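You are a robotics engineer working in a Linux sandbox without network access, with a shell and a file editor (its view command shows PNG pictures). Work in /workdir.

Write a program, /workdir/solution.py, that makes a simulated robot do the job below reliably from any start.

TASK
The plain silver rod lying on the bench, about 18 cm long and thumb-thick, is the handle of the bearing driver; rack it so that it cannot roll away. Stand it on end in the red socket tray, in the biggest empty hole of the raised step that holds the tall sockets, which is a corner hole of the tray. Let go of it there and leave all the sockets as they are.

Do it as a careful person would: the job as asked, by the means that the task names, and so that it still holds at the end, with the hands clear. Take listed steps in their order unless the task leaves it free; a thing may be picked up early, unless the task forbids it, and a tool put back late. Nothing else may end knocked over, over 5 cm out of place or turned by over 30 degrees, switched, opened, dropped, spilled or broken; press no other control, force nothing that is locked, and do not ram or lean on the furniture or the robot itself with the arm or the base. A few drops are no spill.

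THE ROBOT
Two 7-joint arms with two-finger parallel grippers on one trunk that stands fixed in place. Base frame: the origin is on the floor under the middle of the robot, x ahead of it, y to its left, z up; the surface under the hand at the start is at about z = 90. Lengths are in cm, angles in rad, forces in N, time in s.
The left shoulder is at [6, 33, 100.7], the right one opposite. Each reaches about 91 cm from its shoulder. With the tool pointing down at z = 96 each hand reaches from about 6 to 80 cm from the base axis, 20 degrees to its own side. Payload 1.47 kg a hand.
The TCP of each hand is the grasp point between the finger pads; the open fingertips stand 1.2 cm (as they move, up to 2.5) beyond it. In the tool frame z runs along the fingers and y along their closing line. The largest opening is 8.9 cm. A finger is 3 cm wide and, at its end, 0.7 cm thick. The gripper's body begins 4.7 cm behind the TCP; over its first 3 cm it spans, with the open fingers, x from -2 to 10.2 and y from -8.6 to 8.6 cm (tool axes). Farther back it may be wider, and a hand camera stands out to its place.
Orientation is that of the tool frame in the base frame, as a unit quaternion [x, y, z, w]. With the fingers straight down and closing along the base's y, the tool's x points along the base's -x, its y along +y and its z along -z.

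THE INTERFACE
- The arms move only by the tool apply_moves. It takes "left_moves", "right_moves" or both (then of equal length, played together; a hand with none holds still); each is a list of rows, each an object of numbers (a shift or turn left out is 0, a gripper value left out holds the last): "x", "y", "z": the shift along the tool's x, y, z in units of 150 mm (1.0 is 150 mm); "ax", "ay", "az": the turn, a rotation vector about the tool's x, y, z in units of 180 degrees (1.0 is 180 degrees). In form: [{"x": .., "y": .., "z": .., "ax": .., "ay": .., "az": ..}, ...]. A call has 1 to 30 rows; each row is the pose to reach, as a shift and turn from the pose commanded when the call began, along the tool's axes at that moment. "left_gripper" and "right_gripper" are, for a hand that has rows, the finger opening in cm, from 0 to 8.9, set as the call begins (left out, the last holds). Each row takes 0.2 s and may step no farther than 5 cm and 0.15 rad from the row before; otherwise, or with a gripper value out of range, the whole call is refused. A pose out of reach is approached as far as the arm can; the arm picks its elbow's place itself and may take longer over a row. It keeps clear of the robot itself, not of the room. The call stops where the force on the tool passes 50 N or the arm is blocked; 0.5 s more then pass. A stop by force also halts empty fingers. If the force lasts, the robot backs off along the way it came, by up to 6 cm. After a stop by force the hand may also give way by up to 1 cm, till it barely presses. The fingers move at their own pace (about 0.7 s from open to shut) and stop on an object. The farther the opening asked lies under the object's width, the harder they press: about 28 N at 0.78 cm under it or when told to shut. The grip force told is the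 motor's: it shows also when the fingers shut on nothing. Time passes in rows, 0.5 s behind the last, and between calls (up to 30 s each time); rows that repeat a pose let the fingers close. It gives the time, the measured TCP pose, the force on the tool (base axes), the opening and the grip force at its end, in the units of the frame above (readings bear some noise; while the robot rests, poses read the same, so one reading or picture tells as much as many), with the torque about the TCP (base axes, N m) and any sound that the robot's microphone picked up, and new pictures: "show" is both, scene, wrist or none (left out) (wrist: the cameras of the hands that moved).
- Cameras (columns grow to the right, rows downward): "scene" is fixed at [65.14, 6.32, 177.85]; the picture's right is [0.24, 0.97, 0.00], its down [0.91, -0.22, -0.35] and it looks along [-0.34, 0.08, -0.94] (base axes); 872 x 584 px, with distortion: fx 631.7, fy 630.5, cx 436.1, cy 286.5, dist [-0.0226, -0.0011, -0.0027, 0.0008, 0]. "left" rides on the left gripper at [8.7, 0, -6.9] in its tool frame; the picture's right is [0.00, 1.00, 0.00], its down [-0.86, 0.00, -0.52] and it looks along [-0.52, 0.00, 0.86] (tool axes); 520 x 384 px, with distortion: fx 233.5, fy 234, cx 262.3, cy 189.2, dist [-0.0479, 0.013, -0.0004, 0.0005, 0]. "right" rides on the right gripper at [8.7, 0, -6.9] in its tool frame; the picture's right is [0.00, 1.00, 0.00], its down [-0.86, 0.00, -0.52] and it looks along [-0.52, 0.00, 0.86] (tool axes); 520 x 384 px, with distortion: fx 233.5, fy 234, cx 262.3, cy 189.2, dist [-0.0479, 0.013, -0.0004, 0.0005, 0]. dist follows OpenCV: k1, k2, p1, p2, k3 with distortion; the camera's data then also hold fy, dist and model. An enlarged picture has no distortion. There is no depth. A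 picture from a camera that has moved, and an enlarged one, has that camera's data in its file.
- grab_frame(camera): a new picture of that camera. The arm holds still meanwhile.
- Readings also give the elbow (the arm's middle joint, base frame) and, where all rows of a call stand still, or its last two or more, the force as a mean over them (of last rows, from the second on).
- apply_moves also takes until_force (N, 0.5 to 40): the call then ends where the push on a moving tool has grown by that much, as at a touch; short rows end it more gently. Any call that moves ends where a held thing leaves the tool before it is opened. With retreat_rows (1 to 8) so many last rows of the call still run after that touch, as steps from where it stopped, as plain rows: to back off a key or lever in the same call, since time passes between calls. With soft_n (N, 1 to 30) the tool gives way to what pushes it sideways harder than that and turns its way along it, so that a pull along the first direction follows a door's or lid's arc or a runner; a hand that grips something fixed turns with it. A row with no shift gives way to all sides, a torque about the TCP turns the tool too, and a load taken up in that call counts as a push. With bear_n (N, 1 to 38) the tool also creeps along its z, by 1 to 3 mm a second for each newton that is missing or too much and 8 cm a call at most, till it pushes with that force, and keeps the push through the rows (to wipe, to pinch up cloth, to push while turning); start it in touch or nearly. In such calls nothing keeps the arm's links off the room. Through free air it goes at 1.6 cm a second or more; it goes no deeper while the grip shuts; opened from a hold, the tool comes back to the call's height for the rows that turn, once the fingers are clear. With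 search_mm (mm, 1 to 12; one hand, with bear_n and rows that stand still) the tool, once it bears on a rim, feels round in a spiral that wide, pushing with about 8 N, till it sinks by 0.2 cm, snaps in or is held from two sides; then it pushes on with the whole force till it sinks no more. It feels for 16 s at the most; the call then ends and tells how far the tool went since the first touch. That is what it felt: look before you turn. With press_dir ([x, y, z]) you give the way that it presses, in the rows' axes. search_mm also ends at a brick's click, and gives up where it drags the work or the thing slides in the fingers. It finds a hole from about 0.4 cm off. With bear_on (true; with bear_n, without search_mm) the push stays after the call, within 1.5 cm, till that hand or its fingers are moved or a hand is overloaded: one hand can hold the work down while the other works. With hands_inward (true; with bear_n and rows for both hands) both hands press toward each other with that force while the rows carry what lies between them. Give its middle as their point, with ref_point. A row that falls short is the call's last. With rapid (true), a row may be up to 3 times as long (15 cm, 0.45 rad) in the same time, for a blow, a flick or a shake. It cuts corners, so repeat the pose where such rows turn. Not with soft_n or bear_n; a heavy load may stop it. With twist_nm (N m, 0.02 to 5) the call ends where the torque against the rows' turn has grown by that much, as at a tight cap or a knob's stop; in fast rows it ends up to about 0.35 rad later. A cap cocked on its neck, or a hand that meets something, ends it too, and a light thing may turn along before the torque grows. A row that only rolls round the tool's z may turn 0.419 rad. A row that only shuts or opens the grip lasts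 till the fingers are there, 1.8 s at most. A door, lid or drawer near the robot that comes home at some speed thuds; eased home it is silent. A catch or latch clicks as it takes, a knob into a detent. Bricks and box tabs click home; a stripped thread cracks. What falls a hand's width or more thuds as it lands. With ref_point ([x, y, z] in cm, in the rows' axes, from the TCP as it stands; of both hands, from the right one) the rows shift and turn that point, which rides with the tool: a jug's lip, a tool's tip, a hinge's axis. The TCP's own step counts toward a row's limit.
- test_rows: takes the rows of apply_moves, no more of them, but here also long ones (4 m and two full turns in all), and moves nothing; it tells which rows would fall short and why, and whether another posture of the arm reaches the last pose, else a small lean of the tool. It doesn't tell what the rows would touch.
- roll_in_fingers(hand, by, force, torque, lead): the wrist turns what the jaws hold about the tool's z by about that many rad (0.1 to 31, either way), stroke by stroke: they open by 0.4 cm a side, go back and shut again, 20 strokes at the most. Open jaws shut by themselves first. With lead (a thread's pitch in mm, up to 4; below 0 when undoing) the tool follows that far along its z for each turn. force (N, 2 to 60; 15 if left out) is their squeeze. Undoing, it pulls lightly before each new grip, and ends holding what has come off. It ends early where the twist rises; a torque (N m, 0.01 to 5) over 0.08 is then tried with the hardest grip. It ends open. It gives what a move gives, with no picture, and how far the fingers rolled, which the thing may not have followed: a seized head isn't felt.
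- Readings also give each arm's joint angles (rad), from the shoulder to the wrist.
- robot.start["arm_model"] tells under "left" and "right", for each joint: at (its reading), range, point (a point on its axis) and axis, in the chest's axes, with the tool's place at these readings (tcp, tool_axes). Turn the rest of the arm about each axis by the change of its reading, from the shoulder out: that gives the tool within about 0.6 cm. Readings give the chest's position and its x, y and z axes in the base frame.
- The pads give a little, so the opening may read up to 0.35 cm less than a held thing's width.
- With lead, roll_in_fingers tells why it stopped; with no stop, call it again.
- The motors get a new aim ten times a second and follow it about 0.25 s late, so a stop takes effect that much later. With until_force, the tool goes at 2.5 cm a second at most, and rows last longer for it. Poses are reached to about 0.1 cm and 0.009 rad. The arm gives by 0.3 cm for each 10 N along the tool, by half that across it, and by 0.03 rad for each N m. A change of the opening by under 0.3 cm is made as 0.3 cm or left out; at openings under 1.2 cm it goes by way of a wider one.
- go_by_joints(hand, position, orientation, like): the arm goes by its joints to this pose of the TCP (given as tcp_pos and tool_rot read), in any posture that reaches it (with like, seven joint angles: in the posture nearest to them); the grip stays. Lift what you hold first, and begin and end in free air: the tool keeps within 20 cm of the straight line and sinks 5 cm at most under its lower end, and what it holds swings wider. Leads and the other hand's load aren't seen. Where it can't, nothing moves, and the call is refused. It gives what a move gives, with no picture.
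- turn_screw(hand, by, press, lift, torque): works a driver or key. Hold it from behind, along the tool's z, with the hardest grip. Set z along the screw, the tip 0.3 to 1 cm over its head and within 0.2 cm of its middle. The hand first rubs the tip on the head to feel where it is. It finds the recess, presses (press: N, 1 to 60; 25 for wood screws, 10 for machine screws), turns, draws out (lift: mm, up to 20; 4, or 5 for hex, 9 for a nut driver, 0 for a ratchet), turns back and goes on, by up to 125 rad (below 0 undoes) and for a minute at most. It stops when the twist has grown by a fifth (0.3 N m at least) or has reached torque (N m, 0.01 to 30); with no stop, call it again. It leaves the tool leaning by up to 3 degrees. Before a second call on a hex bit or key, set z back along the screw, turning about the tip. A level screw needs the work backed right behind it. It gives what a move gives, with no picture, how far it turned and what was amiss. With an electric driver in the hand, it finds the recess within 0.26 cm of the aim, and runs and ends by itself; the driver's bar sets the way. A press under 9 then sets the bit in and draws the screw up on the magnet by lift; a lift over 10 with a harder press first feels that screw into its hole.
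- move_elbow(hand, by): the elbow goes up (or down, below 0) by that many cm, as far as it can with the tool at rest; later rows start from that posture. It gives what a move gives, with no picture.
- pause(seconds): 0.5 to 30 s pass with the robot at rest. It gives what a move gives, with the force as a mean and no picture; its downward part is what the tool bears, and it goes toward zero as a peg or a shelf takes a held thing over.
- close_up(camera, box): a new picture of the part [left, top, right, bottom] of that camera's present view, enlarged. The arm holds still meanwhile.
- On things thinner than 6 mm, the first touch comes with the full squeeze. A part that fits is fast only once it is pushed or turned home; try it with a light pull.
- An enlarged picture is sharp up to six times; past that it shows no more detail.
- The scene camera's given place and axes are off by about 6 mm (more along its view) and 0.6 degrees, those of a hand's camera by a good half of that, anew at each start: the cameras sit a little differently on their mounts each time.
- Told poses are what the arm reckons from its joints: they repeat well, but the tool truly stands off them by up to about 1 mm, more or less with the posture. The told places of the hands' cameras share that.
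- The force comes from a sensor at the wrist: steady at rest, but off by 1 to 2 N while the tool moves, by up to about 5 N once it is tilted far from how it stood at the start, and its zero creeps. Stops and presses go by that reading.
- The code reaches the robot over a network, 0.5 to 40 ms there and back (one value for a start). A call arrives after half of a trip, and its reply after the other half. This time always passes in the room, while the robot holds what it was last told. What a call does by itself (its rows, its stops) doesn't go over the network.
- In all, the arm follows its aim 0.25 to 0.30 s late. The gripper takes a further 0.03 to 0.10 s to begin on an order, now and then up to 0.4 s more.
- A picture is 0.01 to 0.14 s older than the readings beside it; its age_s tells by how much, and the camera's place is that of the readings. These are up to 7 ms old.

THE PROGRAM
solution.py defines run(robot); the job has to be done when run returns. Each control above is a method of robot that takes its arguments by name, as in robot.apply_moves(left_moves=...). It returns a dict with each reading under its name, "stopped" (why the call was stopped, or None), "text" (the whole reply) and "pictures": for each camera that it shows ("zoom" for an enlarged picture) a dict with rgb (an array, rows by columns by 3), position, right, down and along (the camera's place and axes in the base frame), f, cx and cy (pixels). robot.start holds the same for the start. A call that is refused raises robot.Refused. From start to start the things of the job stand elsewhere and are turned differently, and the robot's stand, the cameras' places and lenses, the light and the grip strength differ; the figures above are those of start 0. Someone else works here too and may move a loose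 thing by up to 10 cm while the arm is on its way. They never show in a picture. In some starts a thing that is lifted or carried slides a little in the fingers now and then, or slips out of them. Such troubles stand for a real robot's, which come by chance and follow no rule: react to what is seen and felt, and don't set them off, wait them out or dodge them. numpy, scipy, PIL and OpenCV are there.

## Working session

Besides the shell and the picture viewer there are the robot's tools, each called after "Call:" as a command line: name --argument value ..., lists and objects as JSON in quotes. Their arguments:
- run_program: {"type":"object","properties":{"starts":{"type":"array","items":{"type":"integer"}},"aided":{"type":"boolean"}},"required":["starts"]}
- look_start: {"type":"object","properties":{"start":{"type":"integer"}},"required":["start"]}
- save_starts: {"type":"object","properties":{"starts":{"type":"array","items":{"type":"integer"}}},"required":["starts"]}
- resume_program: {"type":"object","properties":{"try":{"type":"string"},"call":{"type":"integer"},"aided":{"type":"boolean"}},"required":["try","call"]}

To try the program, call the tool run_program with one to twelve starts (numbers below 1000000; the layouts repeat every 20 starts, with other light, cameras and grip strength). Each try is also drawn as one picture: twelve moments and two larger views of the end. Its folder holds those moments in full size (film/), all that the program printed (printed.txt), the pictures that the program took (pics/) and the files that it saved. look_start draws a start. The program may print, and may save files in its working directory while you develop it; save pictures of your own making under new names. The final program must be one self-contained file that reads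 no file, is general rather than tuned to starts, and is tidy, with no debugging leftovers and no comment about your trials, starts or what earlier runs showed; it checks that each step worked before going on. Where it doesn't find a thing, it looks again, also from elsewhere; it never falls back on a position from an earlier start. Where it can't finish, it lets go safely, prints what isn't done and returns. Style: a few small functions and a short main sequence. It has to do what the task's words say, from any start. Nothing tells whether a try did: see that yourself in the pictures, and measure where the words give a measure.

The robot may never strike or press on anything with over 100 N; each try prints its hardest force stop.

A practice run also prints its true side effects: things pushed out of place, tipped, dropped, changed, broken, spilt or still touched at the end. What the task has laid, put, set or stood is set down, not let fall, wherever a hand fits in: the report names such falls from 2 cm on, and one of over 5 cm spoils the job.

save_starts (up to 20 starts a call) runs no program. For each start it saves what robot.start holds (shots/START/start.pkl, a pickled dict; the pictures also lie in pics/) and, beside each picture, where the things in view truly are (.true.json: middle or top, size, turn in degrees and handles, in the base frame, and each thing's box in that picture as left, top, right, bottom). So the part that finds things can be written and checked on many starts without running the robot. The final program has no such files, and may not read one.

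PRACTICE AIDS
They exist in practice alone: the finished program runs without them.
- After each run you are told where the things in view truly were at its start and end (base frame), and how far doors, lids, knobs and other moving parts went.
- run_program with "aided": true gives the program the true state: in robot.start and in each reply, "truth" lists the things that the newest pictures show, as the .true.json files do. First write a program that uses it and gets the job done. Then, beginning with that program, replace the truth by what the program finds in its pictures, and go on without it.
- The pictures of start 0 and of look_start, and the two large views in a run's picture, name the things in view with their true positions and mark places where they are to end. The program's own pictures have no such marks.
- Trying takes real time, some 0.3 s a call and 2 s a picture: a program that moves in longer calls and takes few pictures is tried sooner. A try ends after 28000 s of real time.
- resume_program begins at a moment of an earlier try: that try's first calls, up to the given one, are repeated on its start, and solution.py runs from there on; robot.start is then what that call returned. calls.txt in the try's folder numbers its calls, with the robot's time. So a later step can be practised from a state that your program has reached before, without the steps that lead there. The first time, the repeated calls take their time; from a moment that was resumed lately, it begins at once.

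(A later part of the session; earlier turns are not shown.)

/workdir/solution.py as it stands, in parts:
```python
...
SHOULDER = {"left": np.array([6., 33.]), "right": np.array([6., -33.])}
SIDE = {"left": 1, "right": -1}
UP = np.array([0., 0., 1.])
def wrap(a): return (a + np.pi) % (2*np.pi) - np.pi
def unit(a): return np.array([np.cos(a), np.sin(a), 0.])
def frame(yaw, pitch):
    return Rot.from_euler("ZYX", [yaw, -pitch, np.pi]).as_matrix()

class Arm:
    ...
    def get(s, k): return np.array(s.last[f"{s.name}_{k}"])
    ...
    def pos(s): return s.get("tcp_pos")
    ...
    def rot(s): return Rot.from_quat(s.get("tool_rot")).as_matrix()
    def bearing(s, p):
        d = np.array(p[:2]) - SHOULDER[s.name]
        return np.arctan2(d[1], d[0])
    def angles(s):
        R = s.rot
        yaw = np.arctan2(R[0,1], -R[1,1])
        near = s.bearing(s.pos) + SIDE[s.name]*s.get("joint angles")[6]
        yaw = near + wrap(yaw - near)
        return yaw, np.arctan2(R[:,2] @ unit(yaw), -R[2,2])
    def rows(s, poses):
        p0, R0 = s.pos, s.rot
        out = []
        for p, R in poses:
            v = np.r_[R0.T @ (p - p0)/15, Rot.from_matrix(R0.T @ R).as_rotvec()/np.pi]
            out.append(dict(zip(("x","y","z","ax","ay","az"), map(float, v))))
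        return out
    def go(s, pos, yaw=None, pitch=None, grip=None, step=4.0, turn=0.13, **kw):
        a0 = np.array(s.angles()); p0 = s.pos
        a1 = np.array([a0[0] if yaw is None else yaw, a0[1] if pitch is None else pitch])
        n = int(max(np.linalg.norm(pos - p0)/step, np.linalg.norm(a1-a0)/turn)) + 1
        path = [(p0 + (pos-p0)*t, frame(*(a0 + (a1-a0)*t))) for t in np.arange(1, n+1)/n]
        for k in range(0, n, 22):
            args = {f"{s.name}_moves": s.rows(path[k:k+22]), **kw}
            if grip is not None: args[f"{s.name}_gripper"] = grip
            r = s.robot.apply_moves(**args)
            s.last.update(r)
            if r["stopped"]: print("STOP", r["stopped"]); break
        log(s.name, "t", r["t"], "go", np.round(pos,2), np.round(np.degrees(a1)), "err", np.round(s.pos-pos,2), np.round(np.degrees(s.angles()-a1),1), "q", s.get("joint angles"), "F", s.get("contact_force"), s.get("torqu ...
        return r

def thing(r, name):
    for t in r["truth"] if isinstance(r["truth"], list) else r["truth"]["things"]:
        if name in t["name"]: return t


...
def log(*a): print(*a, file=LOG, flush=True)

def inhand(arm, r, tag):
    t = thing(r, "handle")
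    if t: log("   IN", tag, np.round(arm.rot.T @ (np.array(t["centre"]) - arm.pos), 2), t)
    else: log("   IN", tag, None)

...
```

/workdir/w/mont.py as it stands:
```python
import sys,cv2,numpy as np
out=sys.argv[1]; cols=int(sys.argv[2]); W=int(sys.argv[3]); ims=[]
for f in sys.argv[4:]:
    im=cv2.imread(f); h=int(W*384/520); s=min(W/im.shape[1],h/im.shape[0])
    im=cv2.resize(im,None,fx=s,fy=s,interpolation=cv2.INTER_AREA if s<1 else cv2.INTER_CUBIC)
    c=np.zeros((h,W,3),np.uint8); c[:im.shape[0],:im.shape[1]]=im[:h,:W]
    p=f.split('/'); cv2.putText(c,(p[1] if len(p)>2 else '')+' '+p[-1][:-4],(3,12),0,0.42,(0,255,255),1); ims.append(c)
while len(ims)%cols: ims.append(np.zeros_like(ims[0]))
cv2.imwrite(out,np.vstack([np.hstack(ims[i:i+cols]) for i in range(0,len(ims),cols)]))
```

```bash
cd /workdir; for s in 0 2; do echo == $s; sed -e "s/'name': 'driver handle', //; s/'size'/sz/; s/  */ /g" runs/003_start$s/log.txt | cut -c1-250 | tail -n 23; done; grep MOVED runs/003*/log.txt | cut -c1-200
```

```text
== 0
left t 16.7 go [38.53 -3.39 96.6 ] [-104. -25.] err [ 0.01 -0.02 -0.03] [ 0. -0.1] q [ 1.332 0.316 -0.394 1.672 -0.213 1.468 -0.822] F [ 1. 0.6 -0.1] [-0.06 0.11 0.04] w 5.99 0.0
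left t 18.7 go [38.53 -3.39 93.1 ] [-104. -25.] err [ 0.02 -0.02 -0.06] [ 0.1 -0.3] q [ 1.321 0.342 -0.382 1.737 -0.213 1.379 -0.801] F [ 0.9 0.2 -0.3] [-0.01 0.12 0.05] w 5.99 0.0
left t 19.9 go [38.53 -3.39 93.1 ] [-104. -25.] err [-0.06 -0.03 -0.02] [-0.2 0.2] q [ 1.321 0.335 -0.38 1.744 -0.211 1.372 -0.803] F [ 0.7 0.7 -0.2] [-0.07 0.14 0.05] w 2.39 28.4
left t 21.5 go [38.53 -3.39 93.1 ] [-104. -25.] err [-0.04 -0.02 0.12] [-0.1 0.3] q [ 1.319 0.333 -0.38 1.744 -0.211 1.374 -0.805] F [ 0.8 0.4 -0.2] [-0.06 0.1 0.03] w 2.39 28.0
 IN shut [0.61 0.04 1.83] {'centre': [38.5, -3.2, 91.3], sz: [18.4, 2.4, 2.4], 'yaw': -104.0, 'tilt': 4, 'foot_top_z': [90.0, 92.6]}
left t 23.2 go [38.53 -3.39 96.1 ] [-104. -25.] err [ 0.07 -0.01 -0.05] [-0.2 -0.2] q [ 1.314 0.321 -0.375 1.676 -0.215 1.461 -0.826] F [ 0.8 0.2 -2.4] [-0.03 0.11 0.05] w 2.39 27.8
 IN lift [0.57 0.06 1.89] {'centre': [38.6, -3.1, 94.1], sz: [18.4, 2.4, 2.4], 'yaw': -104.0, 'tilt': 4, 'foot_top_z': [92.8, 95.5]}
left t 24.6 go [ 38.53 -3.39 103.1 ] [-104. 0.] err [-0.1 0.07 -0.03] [-0.1 0. ] q [ 1.222 0.024 -0.384 1.833 0.005 1.281 -0.979] F [-0.2 0.4 -2.8] [-0.05 -0.01 -0.01] w 2.39 27.9
 IN up [ 0.59 -0. 1.87] {'centre': [38.3, -3.9, 101.2], sz: [18.4, 2.4, 2.4], 'yaw': -104.0, 'tilt': 25, 'foot_top_z': [96.2, 106.2]}
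left t 27.5 go [ 45.79 18.47 105. ] [-20. 0.] err [-0.09 0.01 0.08] [ 0.2 -0.3] q [ 0.974 -0.225 -0.555 1.998 -0.126 1.342 0.113] F [-0.2 0.4 -2. ] [-0.06 -0.03 -0.01] w 2.39 27.7
 IN mid [0.54 0.01 1.88] {'centre': [46.2, 18.3, 103.2], sz: [18.4, 2.4, 2.4], 'yaw': -20.0, 'tilt': 25, 'foot_top_z': [98.3, 108.2]}
left t 29.9 go [ 45.79 18.47 105. ] [-20. 65.] err [-0.01 -0.04 -0.06] [0.1 0. ] q [-0.065 -0.602 0.136 2.923 -0.785 -0.442 0.684] F [ 1.4 -2.6 -3.8] [ 0.1 -0.11 0.24] w 2.39 27.9
 IN upright [0.61 0.06 1.88] {'centre': [47.6, 17.7, 104.7], sz: [18.4, 2.4, 2.4], 'yaw': 2.0, 'tilt': 89, 'foot_top_z': [95.4, 113.9]}
right t 34.1 go [ 52.23 -4.73 105.81] [70. 75.] err [ 0.13 -0.15 -0.04] [0. 0.] q [ 1.152 -0.18 -0.831 2.321 1.665 0.796 -2.189] F [-0.3 -0.4 -0.2] [ 0.1 0. -0.01] w 8.87 0.1
 IN watch [0.58 0.03 1.84] {'centre': [47.6, 17.8, 104.7], sz: [18.4, 2.4, 2.4], 'yaw': -3.0, 'tilt': 89, 'foot_top_z': [95.5, 113.9]}
left t 35.6 go [ 60.91 12.98 104.76] [-20. 65.] err [-0.02 -0.07 0.04] [-0. 0.1] q [-4.660e-01 -2.000e-03 8.220e-01 2.459e+00 1.400e-02 -4.500e-01
 -9.000e-03] F [ 1.2 -2.3 -4.2] [ 0.06 -0.16 0.22] w 2.39 27.6
 IN top [0.55 0.05 1.89] {'centre': [62.7, 12.2, 104.5], sz: [18.4, 2.4, 2.4], 'yaw': -42.0, 'tilt': 89, 'foot_top_z': [95.3, 113.7]}
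left t 38.9 go [60.91 12.98 98.76] [-20. 65.] err [0.07 0.04 1.06] [0.1 0.5] q [-0.354 0.187 0.785 2.48 0.213 -0.635 -0.265] F [ 1.4 -2.2 -1.2] [ 0.07 -0.13 0.24] w 2.39 27.6
 IN down [0.61 0.06 1.87] {'centre': [62.8, 12.3, 99.6], sz: [18.4, 2.4, 2.4], 'yaw': -55.0, 'tilt': 89, 'foot_top_z': [90.3, 108.8]}
left t 40.2 go [60.98 13.02 99.82] [-20. 65.] err [0. 0. 0.01] [-0.1 -0.5] q [-0.365 0.18 0.791 2.478 0.201 -0.618 -0.246] F [ 1.5 -2.7 -1.9] [ 0.07 -0.16 0.27] w 5.04 0.0
left t 42.0 go [ 51.59 16.45 101.83] [-20. 65.] err [-0.12 -0.03 -0.03] [0.1 0.1] q [-0.393 -0.291 0.602 2.808 -0.372 -0.614 0.396] F [ 1.5 -2.2 -1.9] [ 0.07 -0.15 0.21] w 5.04 0.0
 IN end [ 3.02 -0.03 11.75] {'centre': [62.7, 12.4, 99.6], sz: [18.4, 2.4, 2.4], 'yaw': 4.0, 'tilt': 90, 'foot_top_z': [90.4, 108.8]}
== 2
right t 7.3 go [ 47.97 -19.43 99.1 ] [115. -25.] err [-0.03 -0.05 0.03] [-0. -0.5] q [ 1.312 -0.127 -0.752 2.108 -0.559 1.246 -1.225] F [-0.5 0. -0.2] [-0.02 -0.06 0.03] w 6.0 0.1
right t 8.1 go [ 47.97 -19.43 96.6 ] [115. -25.] err [-0.01 0.04 0.03] [-0.1 -0. ] q [ 1.3 -0.101 -0.759 2.159 -0.552 1.168 -1.21 ] F [-0.4 0.2 -0.4] [-0.04 -0.05 0.02] w 6.0 0.1
right t 10.1 go [ 47.97 -19.43 93.1 ] [115. -25.] err [-0. -0.11 -0.02] [0.4 0.1] q [ 1.281 -0.047 -0.766 2.224 -0.541 1.054 -1.201] F [-0.2 0.1 -0.2] [-0.02 -0.01 0.01] w 6.0 0.1
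right t 11.4 go [ 47.97 -19.43 93.1 ] [115. -25.] err [ 0.08 0.13 -0.04] [-0.2 0.2] q [ 1.281 -0.035 -0.766 2.213 -0.531 1.056 -1.197] F [-0.2 -0.6 -0.6] [-0.04 -0.03 0.02] w 2.39 28.0
right t 12.9 go [ 47.97 -19.43 93.1 ] [115. -25.] err [-0.09 -0.02 0.02] [-0.2 0.2] q [ 1.279 -0.045 -0.764 2.22 -0.538 1.059 -1.194] F [-0.3 0.1 -0.2] [ 0. -0.03 0.01] w 2.39 28.1
 IN shut [0.55 0. 1.86] {'centre': [48.0, -19.7, 91.2], sz: [18.4, 2.4, 2.4], 'yaw': 115.0, 'tilt': 1, 'foot_top_z': [90.0, 92.5]}
right t 14.7 go [ 47.97 -19.43 96.1 ] [115. -25.] err [ 0.05 -0. 0.05] [ 0.3 -0.1] q [ 1.278 -0.087 -0.742 2.164 -0.546 1.154 -1.22 ] F [-0.3 0. -2.5] [ 0. -0.04 0.02] w 2.39 27.9
 IN lift [ 0.45 -0.08 1.83] {'centre': [48.1, -19.8, 94.3], sz: [18.4, 2.4, 2.4], 'yaw': 116.0, 'tilt': 0, 'foot_top_z': [93.0, 95.5]}
right t 16.2 go [ 47.97 -19.43 103.1 ] [115. 0.] err [-0. 0.07 -0.11] [ 0.1 -0.7] q [ 1.354 -0.234 -0.939 1.998 -0.209 1.285 -1.522] F [ 0. 0. -0.2] [-0.01 0. 0. ] w 0.0 22.6
 IN up [ 0.4 -0.21 11.79] {'centre': [47.7, -19.2, 91.2], sz: [18.4, 2.4, 2.4], 'yaw': 115.0, 'tilt': 17, 'foot_top_z': [89.7, 92.7]}
right t 19.3 go [ 52.08 -6.64 105. ] [30. 0.] err [0.03 0.05 0.01] [-0.1 0. ] q [ 1.332 0.286 -0.955 1.574 0.236 1.405 -0.162] F [ 0. 0.2 -0.1] [-0.02 -0.01 0. ] w 0.0 22.8
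 IN mid [-10.07 8.78 13.81] {'centre': [47.7, -19.2, 91.2], sz: [18.4, 2.4, 2.4], 'yaw': 115.0, 'tilt': 17, 'foot_top_z': [89.7, 92.7]}
right t 22.4 go [ 52.08 -6.64 105. ] [30. 65.] err [-0.09 -0.06 -0.05] [ 0.3 -0.4] q [ 0.054 -0.195 0.374 2.635 -0.281 -0.461 0.271] F [-1. 0.8 -1.4] [ 0.05 -0.21 -0.16] w 0.0 22.5
 IN upright [-16.73 8.62 -3.09] {'centre': [47.7, -19.2, 91.2], sz: [18.4, 2.4, 2.4], 'yaw': 115.0, 'tilt': 17, 'foot_top_z': [89.7, 92.7]}
left t 26.8 go [ 54.5 17.31 105.81] [-60. 75.] err [0.08 0.03 0.02] [-0. -0.2] q [ 1.093 -0.379 -0.995 2.395 1.471 0.712 -2.15 ] F [0.6 0.2 0.8] [ 0.1 0.08 -0.08] w 8.89 0.0
 IN watch [-16.69 8.68 -3.28] {'centre': [47.7, -19.2, 91.2], sz: [18.4, 2.4, 2.4], 'yaw': 115.0, 'tilt': 17, 'foot_top_z': [89.7, 92.7]}
right t 30.8 go [ 72.04 14.79 118.28] [30. 65.] err [ 0.03 -0.11 0.01] [-0. 0.2] q [ 1.141 0.745 -0.791 1.143 0.784 0.316 -0.304] F [-0.9 1.2 -1.3] [ 0.04 -0.2 -0.19] w 0.0 22.6
 IN top [-40.56 17.05 -23.23] {'centre': [47.7, -19.2, 91.2], sz: [18.4, 2.4, 2.4], 'yaw': 115.0, 'tilt': 17, 'foot_top_z': [89.7, 92.7]}
right t 34.8 go [ 72.04 14.79 112.28] [30. 65.] err [-0.03 0.12 0.01] [-0. -0.1] q [ 1.124 0.75 -0.672 1.257 0.841 0.157 -0.407] F [-0.9 0.9 -1.3] [ 0.05 -0.2 -0.15] w 0.0 22.8
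 IN down [-35.16 17.31 -25.75] {'centre': [47.7, -19.2, 91.2], sz: [18.4, 2.4, 2.4], 'yaw': 115.0, 'tilt': 17, 'foot_top_z': [89.7, 92.7]}
right t 35.6 go [ 72.01 14.91 112.29] [30. 65.] err [ 0. 0.03 -0.08] [-0. -0.2] q [ 1.124 0.75 -0.67 1.257 0.84 0.161 -0.403] F [-0.6 1.2 -1.2] [ 0.02 -0.17 -0.17] w 5.05 0.0
right t 37.4 go [ 63.33 9.97 114.21] [30. 65.] err [-0.02 0.01 0.01] [0. 0.1] q [ 1.443 0.389 -0.815 1.761 0.763 -0.01 -0.45 ] F [-0.7 1.3 -1.1] [ 0.02 -0.16 -0.17] w 5.05 0.1
 IN end [-32.7 17.48 -15.81] {'centre': [47.7, -19.2, 91.2], sz: [18.4, 2.4, 2.4], 'yaw': 115.0, 'tilt': 17, 'foot_top_z': [89.7, 92.7]}
runs/003_start0/log.txt:MOVED at h 6 [35.1  4.8 91.2] {'name': 'driver handle', 'centre': [36.0, 2.2, 91.2], 'size': [18.4, 2.4, 2.4], 'yaw': -105.0, 'tilt': 22, 'foot_top_z': [89.6, 92.8]}
runs/003_start0/log.txt:MOVED at h 10 [36.   2.2 91.2] {'name': 'driver handle', 'centre': [38.6, -3.1, 91.2], 'size': [18.4, 2.4, 2.4], 'yaw': -104.0, 'tilt': 3, 'foot_top_z': [89.9, 92.5]}
```

```bash
cd /workdir; ls runs/003_start4/pics/*.png | xargs -n1 basename | tr '\n' ' '; P=runs/003_start4/pics;  python3 w/mont.py w/a.png 3 520 $(ls $P/*t.png | tail -n 12)
```

```text
000_left.png 000_right.png 000_scene.png 002_right.png 004_right.png 005_right.png 007_right.png 008_right.png 009_right.png 012_right.png 013_right.png 015_right.png 017_right.png 018_left.png 020_right.png 021_left.png 022_right.png 023_left.png 026_right.png 027_left.png 
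```

View /workdir/w/a.png

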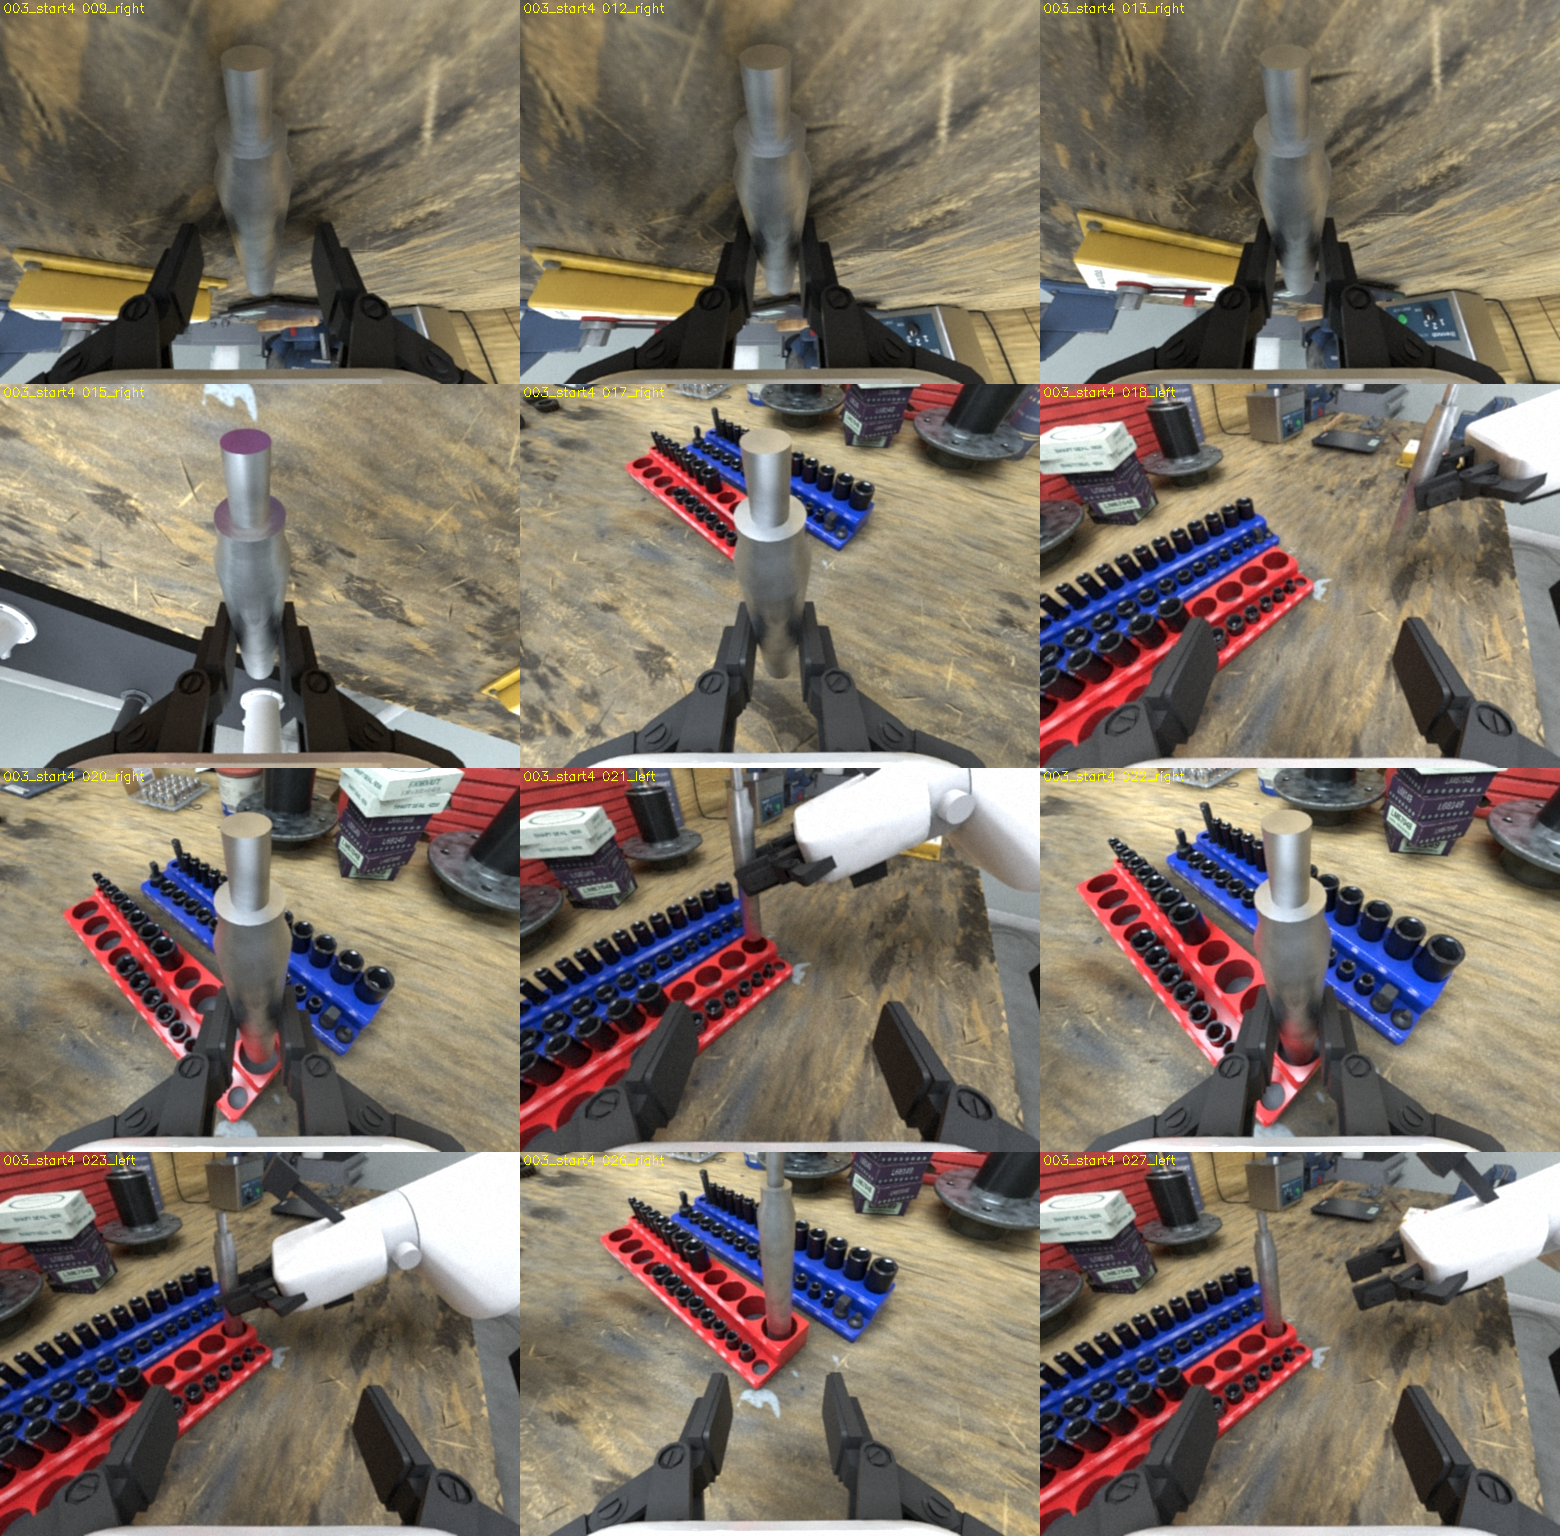

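```bash
cd /workdir; python3 - <<'E'
s=open('solution.py').read()
s=s[:s.index('def inhand(')]
s=s.replace('print("STOP", r["stopped"]); break','log("STOP", r["stopped"]); break')
s+='''
import pickle
DATA = []
def inhand(arm, r, tag):
    t = thing(r, "handle")
    if t: log("   IN", tag, np.round(arm.rot.T @ (np.array(t["centre"]) - arm.pos), 2), t["centre"], t["yaw"], t["tilt"], t["foot_top_z"], t["size"])
    else: log("   IN", tag, None)
    for cam, p in r.get("pictures", {}).items():
        DATA.append(dict(tag=tag, cam=cam, pic=p, rod=t, hole=thing(r, "hole"), pos=arm.pos, rot=arm.rot, arm=arm.name))

def attempt(robot, last, rod, hole, first):
    c = np.array(rod["centre"])
    name = min(SHOULDER, key=lambda n: np.linalg.norm(c[:2]-SHOULDER[n]))
    arm = Arm(robot, name, last); other = Arm(robot, "left" if name == "right" else "right", last)
    other.go(np.array([32, 45*SIDE[other.name], 120.]))
    th = np.radians(15)
    for attempt in range(4):
        c = np.array(rod["centre"]); yaw = np.radians(rod["yaw"])
        b = arm.bearing(c); yaw = b + wrap(yaw-b); u = unit(yaw)
        g = c + 1.2*u; g[2] = 93.0
        if attempt == 0:
            a0 = np.array(arm.angles())
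            r = robot.test_rows(**{name + "_moves": arm.rows([(arm.pos + (g-arm.pos)*t, frame(*(a0 + (np.array([yaw, -th])-a0)*t))) for t in np.arange(1, 9)/8])})
            log("TEST", {k: v for k, v in r.items() if k != "truth"})
        moved = False
        for h in (15, 4, 0):
            r = arm.go(g + h*UP, yaw, -th if h < 10 else 0, grip=6.0, show="wrist", **({"until_force": 6} if h < 3 else {}))
            inhand(arm, r, f"h{h}")
            rod = thing(r, "handle") or thing(robot.grab_frame(camera="scene"), "handle")
            if np.linalg.norm(np.array(rod["centre"]) - c) > 0.5:
                log("MOVED at h", h, c, rod); moved = True
                arm.go(g + 10*UP)
                rod = thing(robot.pause(seconds=1.5), "handle") or rod
                break
        if not moved: break
    r = arm.go(g, yaw, -th, grip=0, show="wrist"); inhand(arm, r, "shut")
    b = arm.bearing(hole)
    stage = hole - 12*unit(b) - 7*unit(b + np.pi/2); stage[2] = 106.5
    mid = stage - 4*unit(b); mid[2] = 98
    for tag, p, y, pitch in (("lift", g + 3*UP, yaw, -th), ("mid", mid, b, 0), ("stage", stage, b, np.pi/2 - th)):
        r = arm.go(p, y, pitch, show="wrist" if tag == "stage" else "none"); inhand(arm, r, tag)
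        if arm.get("gripper_width") < 1.5 or r["stopped"]:
            r = robot.pause(seconds=2); log(r["text"][-200:]); inhand(arm, r, "dropped")
            arm.go(arm.pos + (112 - arm.pos[2])*UP, None, 0, grip=8.9, show="both")
            r = robot.grab_frame(camera="scene"); inhand(arm, r, "after")
            return thing(r, "handle")
    if first: inhand(arm, robot.close_up(camera=name, box=[60, 20, 460, 340]), "zoom")
    for k in range(2):
        t = thing(r, "handle")
        off = np.array(t["centre"]) - arm.pos
        top = hole - off + (9.2 + 3.4 + 1.5)*UP
        r = arm.go(top, show="wrist"); inhand(arm, r, "top")
        if np.linalg.norm(np.array(thing(r, "handle")["centre"])[:2] - hole[:2]) < 0.3: break
    r = arm.go(top - 6*UP, step=0.5, until_force=5, show="wrist"); inhand(arm, r, "down")
    r = arm.go(arm.pos, grip=5)
    r = arm.go(arm.pos - 9*unit(b) + 4*UP, step=2, show="wrist"); inhand(arm, r, "end")

def run(robot):
    last = dict(robot.start)
    rod = thing(robot.start, "handle"); hole = np.array(thing(robot.start, "hole")["top"])
    try:
        for k in range(3):
            rod = attempt(robot, last, rod, hole, k == 0)
            if rod is None: break
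    finally:
        pickle.dump(DATA, open("data.pkl", "wb"))
'''
open('solution.py','w').write(s)
E
```

```text
(no output)
```

Call:
run_program --starts '[2,3,5,7,9,11,13,16]' --aided true

```text
start 2: the program ran to its end; ended at 49 s after 34 calls; force stops 0; side effects: none; picture: runs/004_start2/film.png
truly, at the start (base frame, cm): driver handle middle [48.1, -19.7, 91.2], turned 115.0 degrees; red tray back row 1 hole top [67.7, 2.3, 90.4], turned -105.0 degrees; tester hex middle [50.3, -58.8, 95.0], turned to 0.0 degrees (shut 0.0, open 60.0); short socket middle [64.3, 4.4, 91.7], turned -111.0 degrees; red peak pointer middle [54.8, -56.7, 94.6], turned to 0.0 degrees (shut 0.0, open 62.0); short socket middle [64.9, 6.4, 91.7], turned -131.0 degrees; short socket middle [65.4, 8.4, 91.7], turned -107.0 degrees; short socket middle [66.0, 10.5, 91.7], turned -139.0 degrees; short socket middle [66.8, 12.6, 91.8], turned -35.0 degrees; short socket middle [67.5, 15.0, 91.8], turned -109.0 degrees; short socket middle [68.3, 17.6, 91.8], turned -105.0 degrees; short socket middle [69.1, 20.4, 91.8], turned -103.0 degrees; deep socket middle [71.9, 15.8, 93.5], turned -85.0 degrees; socket tray middle [70.4, 18.2, 91.9], turned -105.0 degrees; deep socket middle [72.8, 18.5, 93.5], turned -113.0 degrees
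truly, at the end (base frame, cm): driver handle middle [67.7, 2.3, 99.6], turned -17.0 degrees; red tray back row 1 hole top [67.7, 2.3, 90.4], turned -105.0 degrees; short socket middle [64.3, 4.4, 91.7], turned -111.0 degrees; short socket middle [64.9, 6.4, 91.7], turned -131.0 degrees; short socket middle [65.4, 8.4, 91.7], turned -107.0 degrees; short socket middle [66.0, 10.5, 91.7], turned -139.0 degrees; large drive adapter middle [74.3, -2.4, 92.2], turned -62.0 degrees; small drive adapter middle [73.7, -4.5, 91.7], turned -64.0 degrees; short socket middle [75.1, -0.5, 91.7], turned -152.0 degrees; short socket middle [66.8, 12.6, 91.8], turned -35.0 degrees; short socket middle [75.6, 1.5, 91.7], turned 16.0 degrees; short socket middle [76.2, 3.7, 91.7], turned 66.0 degrees; deep socket middle [78.3, -5.0, 93.5], turned 36.0 degrees; deep socket middle [79.1, -2.0, 93.5], turned 110.0 degrees; short socket middle [67.5, 15.0, 91.8], turned -109.0 degrees; short socket middle [76.7, 5.7, 91.7], turned -142.0 degrees
truly, parts that move: tester hex turns from 0 (shut) to 60 (open) degrees: 0 at the start, 0 to 0 on the way, 0 at the end; red peak pointer turns from 0 (shut) to 62 (open) degrees: 0 at the start, 0 to 0 on the way, 0 at the end

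start 3: the program ran to its end; ended at 38 s after 19 calls; force stops 0; side effects: none; picture: runs/004_start3/film.png
truly, at the start (base frame, cm): driver handle middle [53.4, 9.4, 91.2], turned 124.0 degrees; red tray back row 1 hole top [67.7, 7.3, 90.4], turned -105.0 degrees; short socket middle [64.3, 9.4, 91.7], turned -111.0 degrees; short socket middle [64.9, 11.4, 91.7], turned -131.0 degrees; short socket middle [65.4, 13.4, 91.7], turned -107.0 degrees; short socket middle [66.0, 15.5, 91.7], turned -139.0 degrees; small drive adapter middle [73.7, 0.5, 91.7], turned -64.0 degrees; large drive adapter middle [74.3, 2.5, 92.2], turned -62.0 degrees; short socket middle [66.8, 17.6, 91.8], turned -35.0 degrees; short socket middle [67.5, 20.0, 91.8], turned -109.0 degrees; short socket middle [75.1, 4.5, 91.7], turned -152.0 degrees; short socket middle [68.3, 22.6, 91.8], turned -105.0 degrees
truly, at the end (base frame, cm): driver handle middle [67.7, 7.4, 99.6], turned -17.0 degrees; red tray back row 1 hole top [67.7, 7.3, 90.4], turned -105.0 degrees; short socket middle [64.9, 11.4, 91.7], turned -131.0 degrees; short socket middle [64.3, 9.4, 91.7], turned -111.0 degrees; short socket middle [65.4, 13.4, 91.7], turned -107.0 degrees; short socket middle [66.0, 15.5, 91.7], turned -139.0 degrees; short socket middle [66.8, 17.6, 91.8], turned -35.0 degrees; short socket middle [67.5, 20.0, 91.8], turned -109.0 degrees; short socket middle [68.3, 22.6, 91.8], turned -105.0 degrees; deep socket middle [71.9, 20.8, 93.5], turned -85.0 degrees; socket tray middle [70.4, 23.2, 91.9], turned -105.0 degrees; short socket middle [69.1, 25.4, 91.8], turned -103.0 degrees; deep socket middle [72.8, 23.5, 93.5], turned -113.0 degrees; large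 drive adapter middle [74.3, 2.5, 92.2], turned -62.0 degrees; short socket middle [75.6, 6.5, 91.7], turned 16.0 degrees; short socket middle [76.2, 8.7, 91.7], turned 66.0 degrees
truly, parts that move: tester hex turns from 0 (shut) to 60 (open) degrees: 0 at the start, 0 to 0 on the way, 0 at the end; red peak pointer turns from 0 (shut) to 62 (open) degrees: 0 at the start, 0 to 0 on the way, 0 at the end

start 5: the program ran to its end; ended at 32 s after 15 calls; force stops 0; side effects: none; picture: runs/004_start5/film.png
truly, at the start (base frame, cm): driver handle middle [45.1, -4.5, 91.2], turned -87.0 degrees; red tray back row 1 hole top [67.7, 12.3, 90.4], turned -105.0 degrees; short socket middle [64.3, 14.4, 91.7], turned -111.0 degrees; short socket middle [64.9, 16.4, 91.7], turned -131.0 degrees; short socket middle [65.4, 18.4, 91.7], turned -107.0 degrees; short socket middle [66.0, 20.5, 91.7], turned -139.0 degrees; short socket middle [66.8, 22.6, 91.8], turned -35.0 degrees; short socket middle [67.5, 25.0, 91.8], turned -109.0 degrees; short socket middle [68.3, 27.6, 91.8], turned -105.0 degrees; short socket middle [69.1, 30.4, 91.8], turned -103.0 degrees; deep socket middle [71.9, 25.8, 93.5], turned -85.0 degrees; socket tray middle [70.4, 28.2, 91.9], turned -105.0 degrees; deep socket middle [72.8, 28.5, 93.5], turned -113.0 degrees
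truly, at the end (base frame, cm): driver handle middle [67.8, 12.4, 99.6], turned -17.0 degrees; red tray back row 1 hole top [67.7, 12.3, 90.4], turned -105.0 degrees; short socket middle [64.3, 14.4, 91.7], turned -111.0 degrees; short socket middle [64.9, 16.4, 91.7], turned -131.0 degrees; short socket middle [65.4, 18.4, 91.7], turned -107.0 degrees; small drive adapter middle [73.7, 5.5, 91.7], turned -64.0 degrees; large drive adapter middle [74.3, 7.6, 92.2], turned -62.0 degrees; short socket middle [66.0, 20.5, 91.7], turned -139.0 degrees; short socket middle [75.1, 9.5, 91.7], turned -152.0 degrees; short socket middle [75.6, 11.5, 91.7], turned 16.0 degrees; deep socket middle [78.3, 5.0, 93.5], turned 36.0 degrees; short socket middle [66.8, 22.6, 91.8], turned -35.0 degrees; short socket middle [76.2, 13.7, 91.7], turned 66.0 degrees; deep socket middle [79.1, 8.0, 93.5], turned 110.0 degrees; short socket middle [76.7, 15.7, 91.7], turned -142.0 degrees; deep socket middle [79.9, 10.9, 93.5], turned 73.0 degrees
truly, parts that move: red peak pointer turns from 0 (shut) to 62 (open) degrees: 0 at the start, 0 to 0 on the way, 0 at the end; tester hex turns from 0 (shut) to 60 (open) degrees: 0 at the start, 0 to 0 on the way, 0 at the end

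start 7: the program ran to its end; ended at 40 s after 25 calls; force stops 0; side effects: none; picture: runs/004_start7/film.png
truly, at the start (base frame, cm): driver handle middle [49.5, 6.8, 91.2], turned 39.0 degrees; red tray back row 1 hole top [67.7, 7.3, 90.4], turned -105.0 degrees; short socket middle [64.3, 9.4, 91.7], turned -111.0 degrees; short socket middle [64.9, 11.4, 91.7], turned -131.0 degrees; short socket middle [65.4, 13.4, 91.7], turned -107.0 degrees; short socket middle [66.0, 15.5, 91.7], turned -139.0 degrees; short socket middle [66.8, 17.6, 91.8], turned -35.0 degrees; short socket middle [67.5, 20.0, 91.8], turned -109.0 degrees; short socket middle [68.3, 22.6, 91.8], turned -105.0 degrees
truly, at the end (base frame, cm): driver handle middle [67.6, 7.4, 99.6], turned -16.0 degrees; red tray back row 1 hole top [67.7, 7.3, 90.4], turned -105.0 degrees; short socket middle [64.3, 9.4, 91.7], turned -111.0 degrees; short socket middle [64.9, 11.4, 91.7], turned -131.0 degrees; short socket middle [65.4, 13.4, 91.7], turned -107.0 degrees; short socket middle [66.0, 15.5, 91.7], turned -139.0 degrees; short socket middle [66.8, 17.6, 91.8], turned -35.0 degrees; short socket middle [67.5, 20.0, 91.8], turned -109.0 degrees; short socket middle [68.3, 22.6, 91.8], turned -105.0 degrees; deep socket middle [71.9, 20.8, 93.5], turned -85.0 degrees; socket tray middle [70.4, 23.2, 91.9], turned -105.0 degrees; short socket middle [69.1, 25.4, 91.8], turned -103.0 degrees; deep socket middle [72.8, 23.5, 93.5], turned -113.0 degrees; large drive adapter middle [74.3, 2.5, 92.2], turned -62.0 degrees; short socket middle [75.6, 6.5, 91.7], turned 16.0 degrees; short socket middle [76.2, 8.7, 91.7], turned 66.0 degrees
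truly, parts that move: tester hex turns from 0 (shut) to 60 (open) degrees: 0 at the start, 0 to 0 on the way, 0 at the end; red peak pointer turns from 0 (shut) to 62 (open) degrees: 0 at the start, 0 to 0 on the way, 0 at the end

start 9: the program ran to its end; ended at 39 s after 24 calls; force stops 0; side effects: none; picture: runs/004_start9/film.png
truly, at the start (base frame, cm): driver handle middle [57.8, -27.2, 91.2], turned 18.0 degrees; red tray back row 1 hole top [67.7, 2.3, 90.4], turned -105.0 degrees; short socket middle [64.3, 4.4, 91.7], turned -111.0 degrees; short socket middle [64.9, 6.4, 91.7], turned -131.0 degrees; short socket middle [65.4, 8.4, 91.7], turned -107.0 degrees; short socket middle [66.0, 10.5, 91.7], turned -139.0 degrees; short socket middle [66.8, 12.6, 91.8], turned -35.0 degrees
truly, at the end (base frame, cm): driver handle middle [67.7, 2.3, 99.6], turned 5.0 degrees; red tray back row 1 hole top [67.7, 2.3, 90.4], turned -105.0 degrees; short socket middle [64.3, 4.4, 91.7], turned -111.0 degrees; short socket middle [64.9, 6.4, 91.7], turned -131.0 degrees; short socket middle [65.4, 8.4, 91.7], turned -107.0 degrees; short socket middle [66.0, 10.5, 91.7], turned -139.0 degrees; large drive adapter middle [74.3, -2.5, 92.2], turned -62.0 degrees; small drive adapter middle [73.7, -4.5, 91.7], turned -64.0 degrees; short socket middle [75.1, -0.5, 91.7], turned -152.0 degrees; short socket middle [66.8, 12.6, 91.8], turned -35.0 degrees; short socket middle [75.6, 1.5, 91.7], turned 16.0 degrees; short socket middle [76.2, 3.7, 91.7], turned 66.0 degrees; deep socket middle [78.3, -5.0, 93.5], turned 36.0 degrees; deep socket middle [79.1, -2.1, 93.5], turned 110.0 degrees; short socket middle [67.5, 15.0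, 91.8], turned -109.0 degrees; short socket middle [76.7, 5.7, 91.7], turned -142.0 degrees
truly, parts that move: red peak pointer turns from 0 (shut) to 62 (open) degrees: 0 at the start, 0 to 0 on the way, 0 at the end; tester hex turns from 0 (shut) to 60 (open) degrees: 0 at the start, 0 to 0 on the way, 0 at the end

start 11: the program ran to its end; ended at 33 s after 15 calls; force stops 0; side effects: none; picture: runs/004_start11/film.png
truly, at the start (base frame, cm): driver handle middle [52.8, -21.5, 91.2], turned -113.0 degrees; red tray back row 1 hole top [67.7, 12.3, 90.4], turned -105.0 degrees; short socket middle [64.3, 14.4, 91.7], turned -111.0 degrees; short socket middle [64.9, 16.4, 91.7], turned -131.0 degrees; short socket middle [65.4, 18.4, 91.7], turned -107.0 degrees; short socket middle [66.0, 20.5, 91.7], turned -139.0 degrees; tester hex middle [50.3, -48.9, 95.0], turned to 0.0 degrees (shut 0.0, open 60.0); short socket middle [66.8, 22.6, 91.8], turned -35.0 degrees; red peak pointer middle [54.8, -46.7, 94.6], turned to 0.0 degrees (shut 0.0, open 62.0); short socket middle [67.5, 25.0, 91.8], turned -109.0 degrees; short socket middle [68.3, 27.6, 91.8], turned -105.0 degrees; short socket middle [69.1, 30.4, 91.8], turned -103.0 degrees; deep socket middle [71.9, 25.8, 93.5], turned -85.0 degrees; socket tray middle [70.4, 28.2, 91.9], turned -105.0 degrees; deep socket middle [72.8, 28.5, 93.5], turned -113.0 degrees
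truly, at the end (base frame, cm): driver handle middle [67.8, 12.5, 99.6], turned -24.0 degrees; red tray back row 1 hole top [67.7, 12.3, 90.4], turned -105.0 degrees; short socket middle [64.3, 14.4, 91.7], turned -111.0 degrees; short socket middle [64.9, 16.4, 91.7], turned -131.0 degrees; short socket middle [65.4, 18.4, 91.7], turned -107.0 degrees; small drive adapter middle [73.7, 5.5, 91.7], turned -64.0 degrees; large drive adapter middle [74.3, 7.5, 92.2], turned -62.0 degrees; short socket middle [66.0, 20.5, 91.7], turned -139.0 degrees; short socket middle [75.1, 9.5, 91.7], turned -152.0 degrees; short socket middle [75.6, 11.5, 91.7], turned 16.0 degrees; deep socket middle [78.3, 5.0, 93.5], turned 36.0 degrees; short socket middle [66.8, 22.6, 91.8], turned -35.0 degrees; short socket middle [76.2, 13.7, 91.7], turned 66.0 degrees; deep socket middle [79.1, 7.9, 93.5], turned 110.0 degrees; short socket middle [76.7, 15.7, 91.7], turned -142.0 degrees; deep socket middle [79.9, 10.9, 93.5], turned 73.0 degrees
truly, parts that move: tester hex turns from 0 (shut) to 60 (open) degrees: 0 at the start, 0 to 0 on the way, 0 at the end; red peak pointer turns from 0 (shut) to 62 (open) degrees: 0 at the start, 0 to 0 on the way, 0 at the end

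start 13: the program ran to its end; ended at 55 s after 35 calls; force stops 0; side effects: none; picture: runs/004_start13/film.png
truly, at the start (base frame, cm): driver handle middle [51.6, -15.6, 91.2], turned -158.0 degrees; red tray back row 1 hole top [67.7, 2.3, 90.4], turned -105.0 degrees; short socket middle [64.3, 4.4, 91.7], turned -111.0 degrees; short socket middle [64.9, 6.4, 91.7], turned -131.0 degrees; short socket middle [65.4, 8.4, 91.7], turned -107.0 degrees; short socket middle [66.0, 10.5, 91.7], turned -139.0 degrees; short socket middle [66.8, 12.6, 91.8], turned -35.0 degrees; short socket middle [67.5, 15.0, 91.8], turned -109.0 degrees; short socket middle [68.3, 17.6, 91.8], turned -105.0 degrees; short socket middle [69.1, 20.4, 91.8], turned -103.0 degrees; deep socket middle [71.9, 15.8, 93.5], turned -85.0 degrees; socket tray middle [70.4, 18.2, 91.9], turned -105.0 degrees
truly, at the end (base frame, cm): driver handle middle [56.2, -12.3, 91.2], turned 13.0 degrees; red tray back row 1 hole top [67.7, 2.3, 90.4], turned -105.0 degrees; short socket middle [64.3, 4.4, 91.7], turned -111.0 degrees; small drive adapter middle [73.7, -4.5, 91.7], turned -64.0 degrees; large drive adapter middle [74.3, -2.5, 92.2], turned -62.0 degrees; short socket middle [64.9, 6.4, 91.7], turned -131.0 degrees; deep socket middle [78.3, -5.0, 93.5], turned 36.0 degrees; short socket middle [75.1, -0.5, 91.7], turned -152.0 degrees; short socket middle [65.4, 8.4, 91.7], turned -107.0 degrees; deep socket middle [79.1, -2.1, 93.5], turned 110.0 degrees; short socket middle [75.6, 1.5, 91.7], turned 16.0 degrees; short socket middle [66.0, 10.5, 91.7], turned -139.0 degrees; short socket middle [76.2, 3.7, 91.7], turned 66.0 degrees; deep socket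 middle [79.9, 0.9, 93.5], turned 73.0 degrees; short socket middle [66.8, 12.6, 91.8], turned -35.0 degrees; short socket middle [76.7, 5.7, 91.7], turned -142.0 degrees

start 16: the program ran to its end; ended at 62 s after 38 calls; force stops 0; side effects: none; picture: runs/004_start16/film.png
truly, at the start (base frame, cm): driver handle middle [35.2, -30.4, 91.2], turned -139.0 degrees; red tray back row 1 hole top [62.7, 7.3, 90.4], turned -105.0 degrees; short socket middle [59.3, 9.4, 91.7], turned -111.0 degrees; short socket middle [59.9, 11.4, 91.7], turned -131.0 degrees; short socket middle [60.4, 13.4, 91.7], turned -107.0 degrees; short socket middle [61.0, 15.5, 91.7], turned -139.0 degrees; short socket middle [61.8, 17.6, 91.8], turned -35.0 degrees; short socket middle [62.5, 20.0, 91.8], turned -109.0 degrees; small drive adapter middle [68.7, 0.5, 91.7], turned -64.0 degrees; large drive adapter middle [69.3, 2.6, 92.2], turned -62.0 degrees; short socket middle [63.3, 22.6, 91.8], turned -105.0 degrees; short socket middle [70.1, 4.5, 91.7], turned -152.0 degrees; short socket middle [70.6, 6.5, 91.7], turned 16.0 degrees; deep socket middle [66.9, 20.8, 93.5], turned -85.0 degrees; short socket middle [71.2, 8.7, 91.7], turned 66.0 degrees; short socket middle [64.1, 25.4, 91.8], turned -103.0 degrees
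truly, at the end (base frame, cm): driver handle middle [51.3, -20.1, 91.2], turned 42.0 degrees; red tray back row 1 hole top [62.7, 7.3, 90.4], turned -105.0 degrees; small drive adapter middle [68.7, 0.5, 91.7], turned -64.0 degrees; large drive adapter middle [69.3, 2.6, 92.2], turned -62.0 degrees; deep socket middle [73.3, 0.0, 93.5], turned 36.0 degrees; short socket middle [59.3, 9.4, 91.7], turned -111.0 degrees; short socket middle [70.1, 4.5, 91.7], turned -152.0 degrees; short socket middle [59.9, 11.4, 91.7], turned -131.0 degrees; deep socket middle [74.1, 3.0, 93.5], turned 110.0 degrees; short socket middle [70.6, 6.5, 91.7], turned 16.0 degrees; short socket middle [60.4, 13.4, 91.7], turned -107.0 degrees; deep socket middle [74.9, 5.9, 93.5], turned 73.0 degrees; short socket middle [71.2, 8.7, 91.7], turned 66.0 degrees; short socket middle [61.0, 15.5, 91.7], turned -139.0 degrees; short socket middle [71.7, 10.7, 91.7], turned -142.0 degrees; deep socket middle [75.6, 8.7, 93.5], turned 36.0 degrees
truly, parts that move: tester hex turns from 0 (shut) to 60 (open) degrees: 0 at the start, 0 to 0 on the way, 0 at the end; red peak pointer turns from 0 (shut) to 62 (open) degrees: 0 at the start, 0 to 0 on the way, 0 at the end
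```

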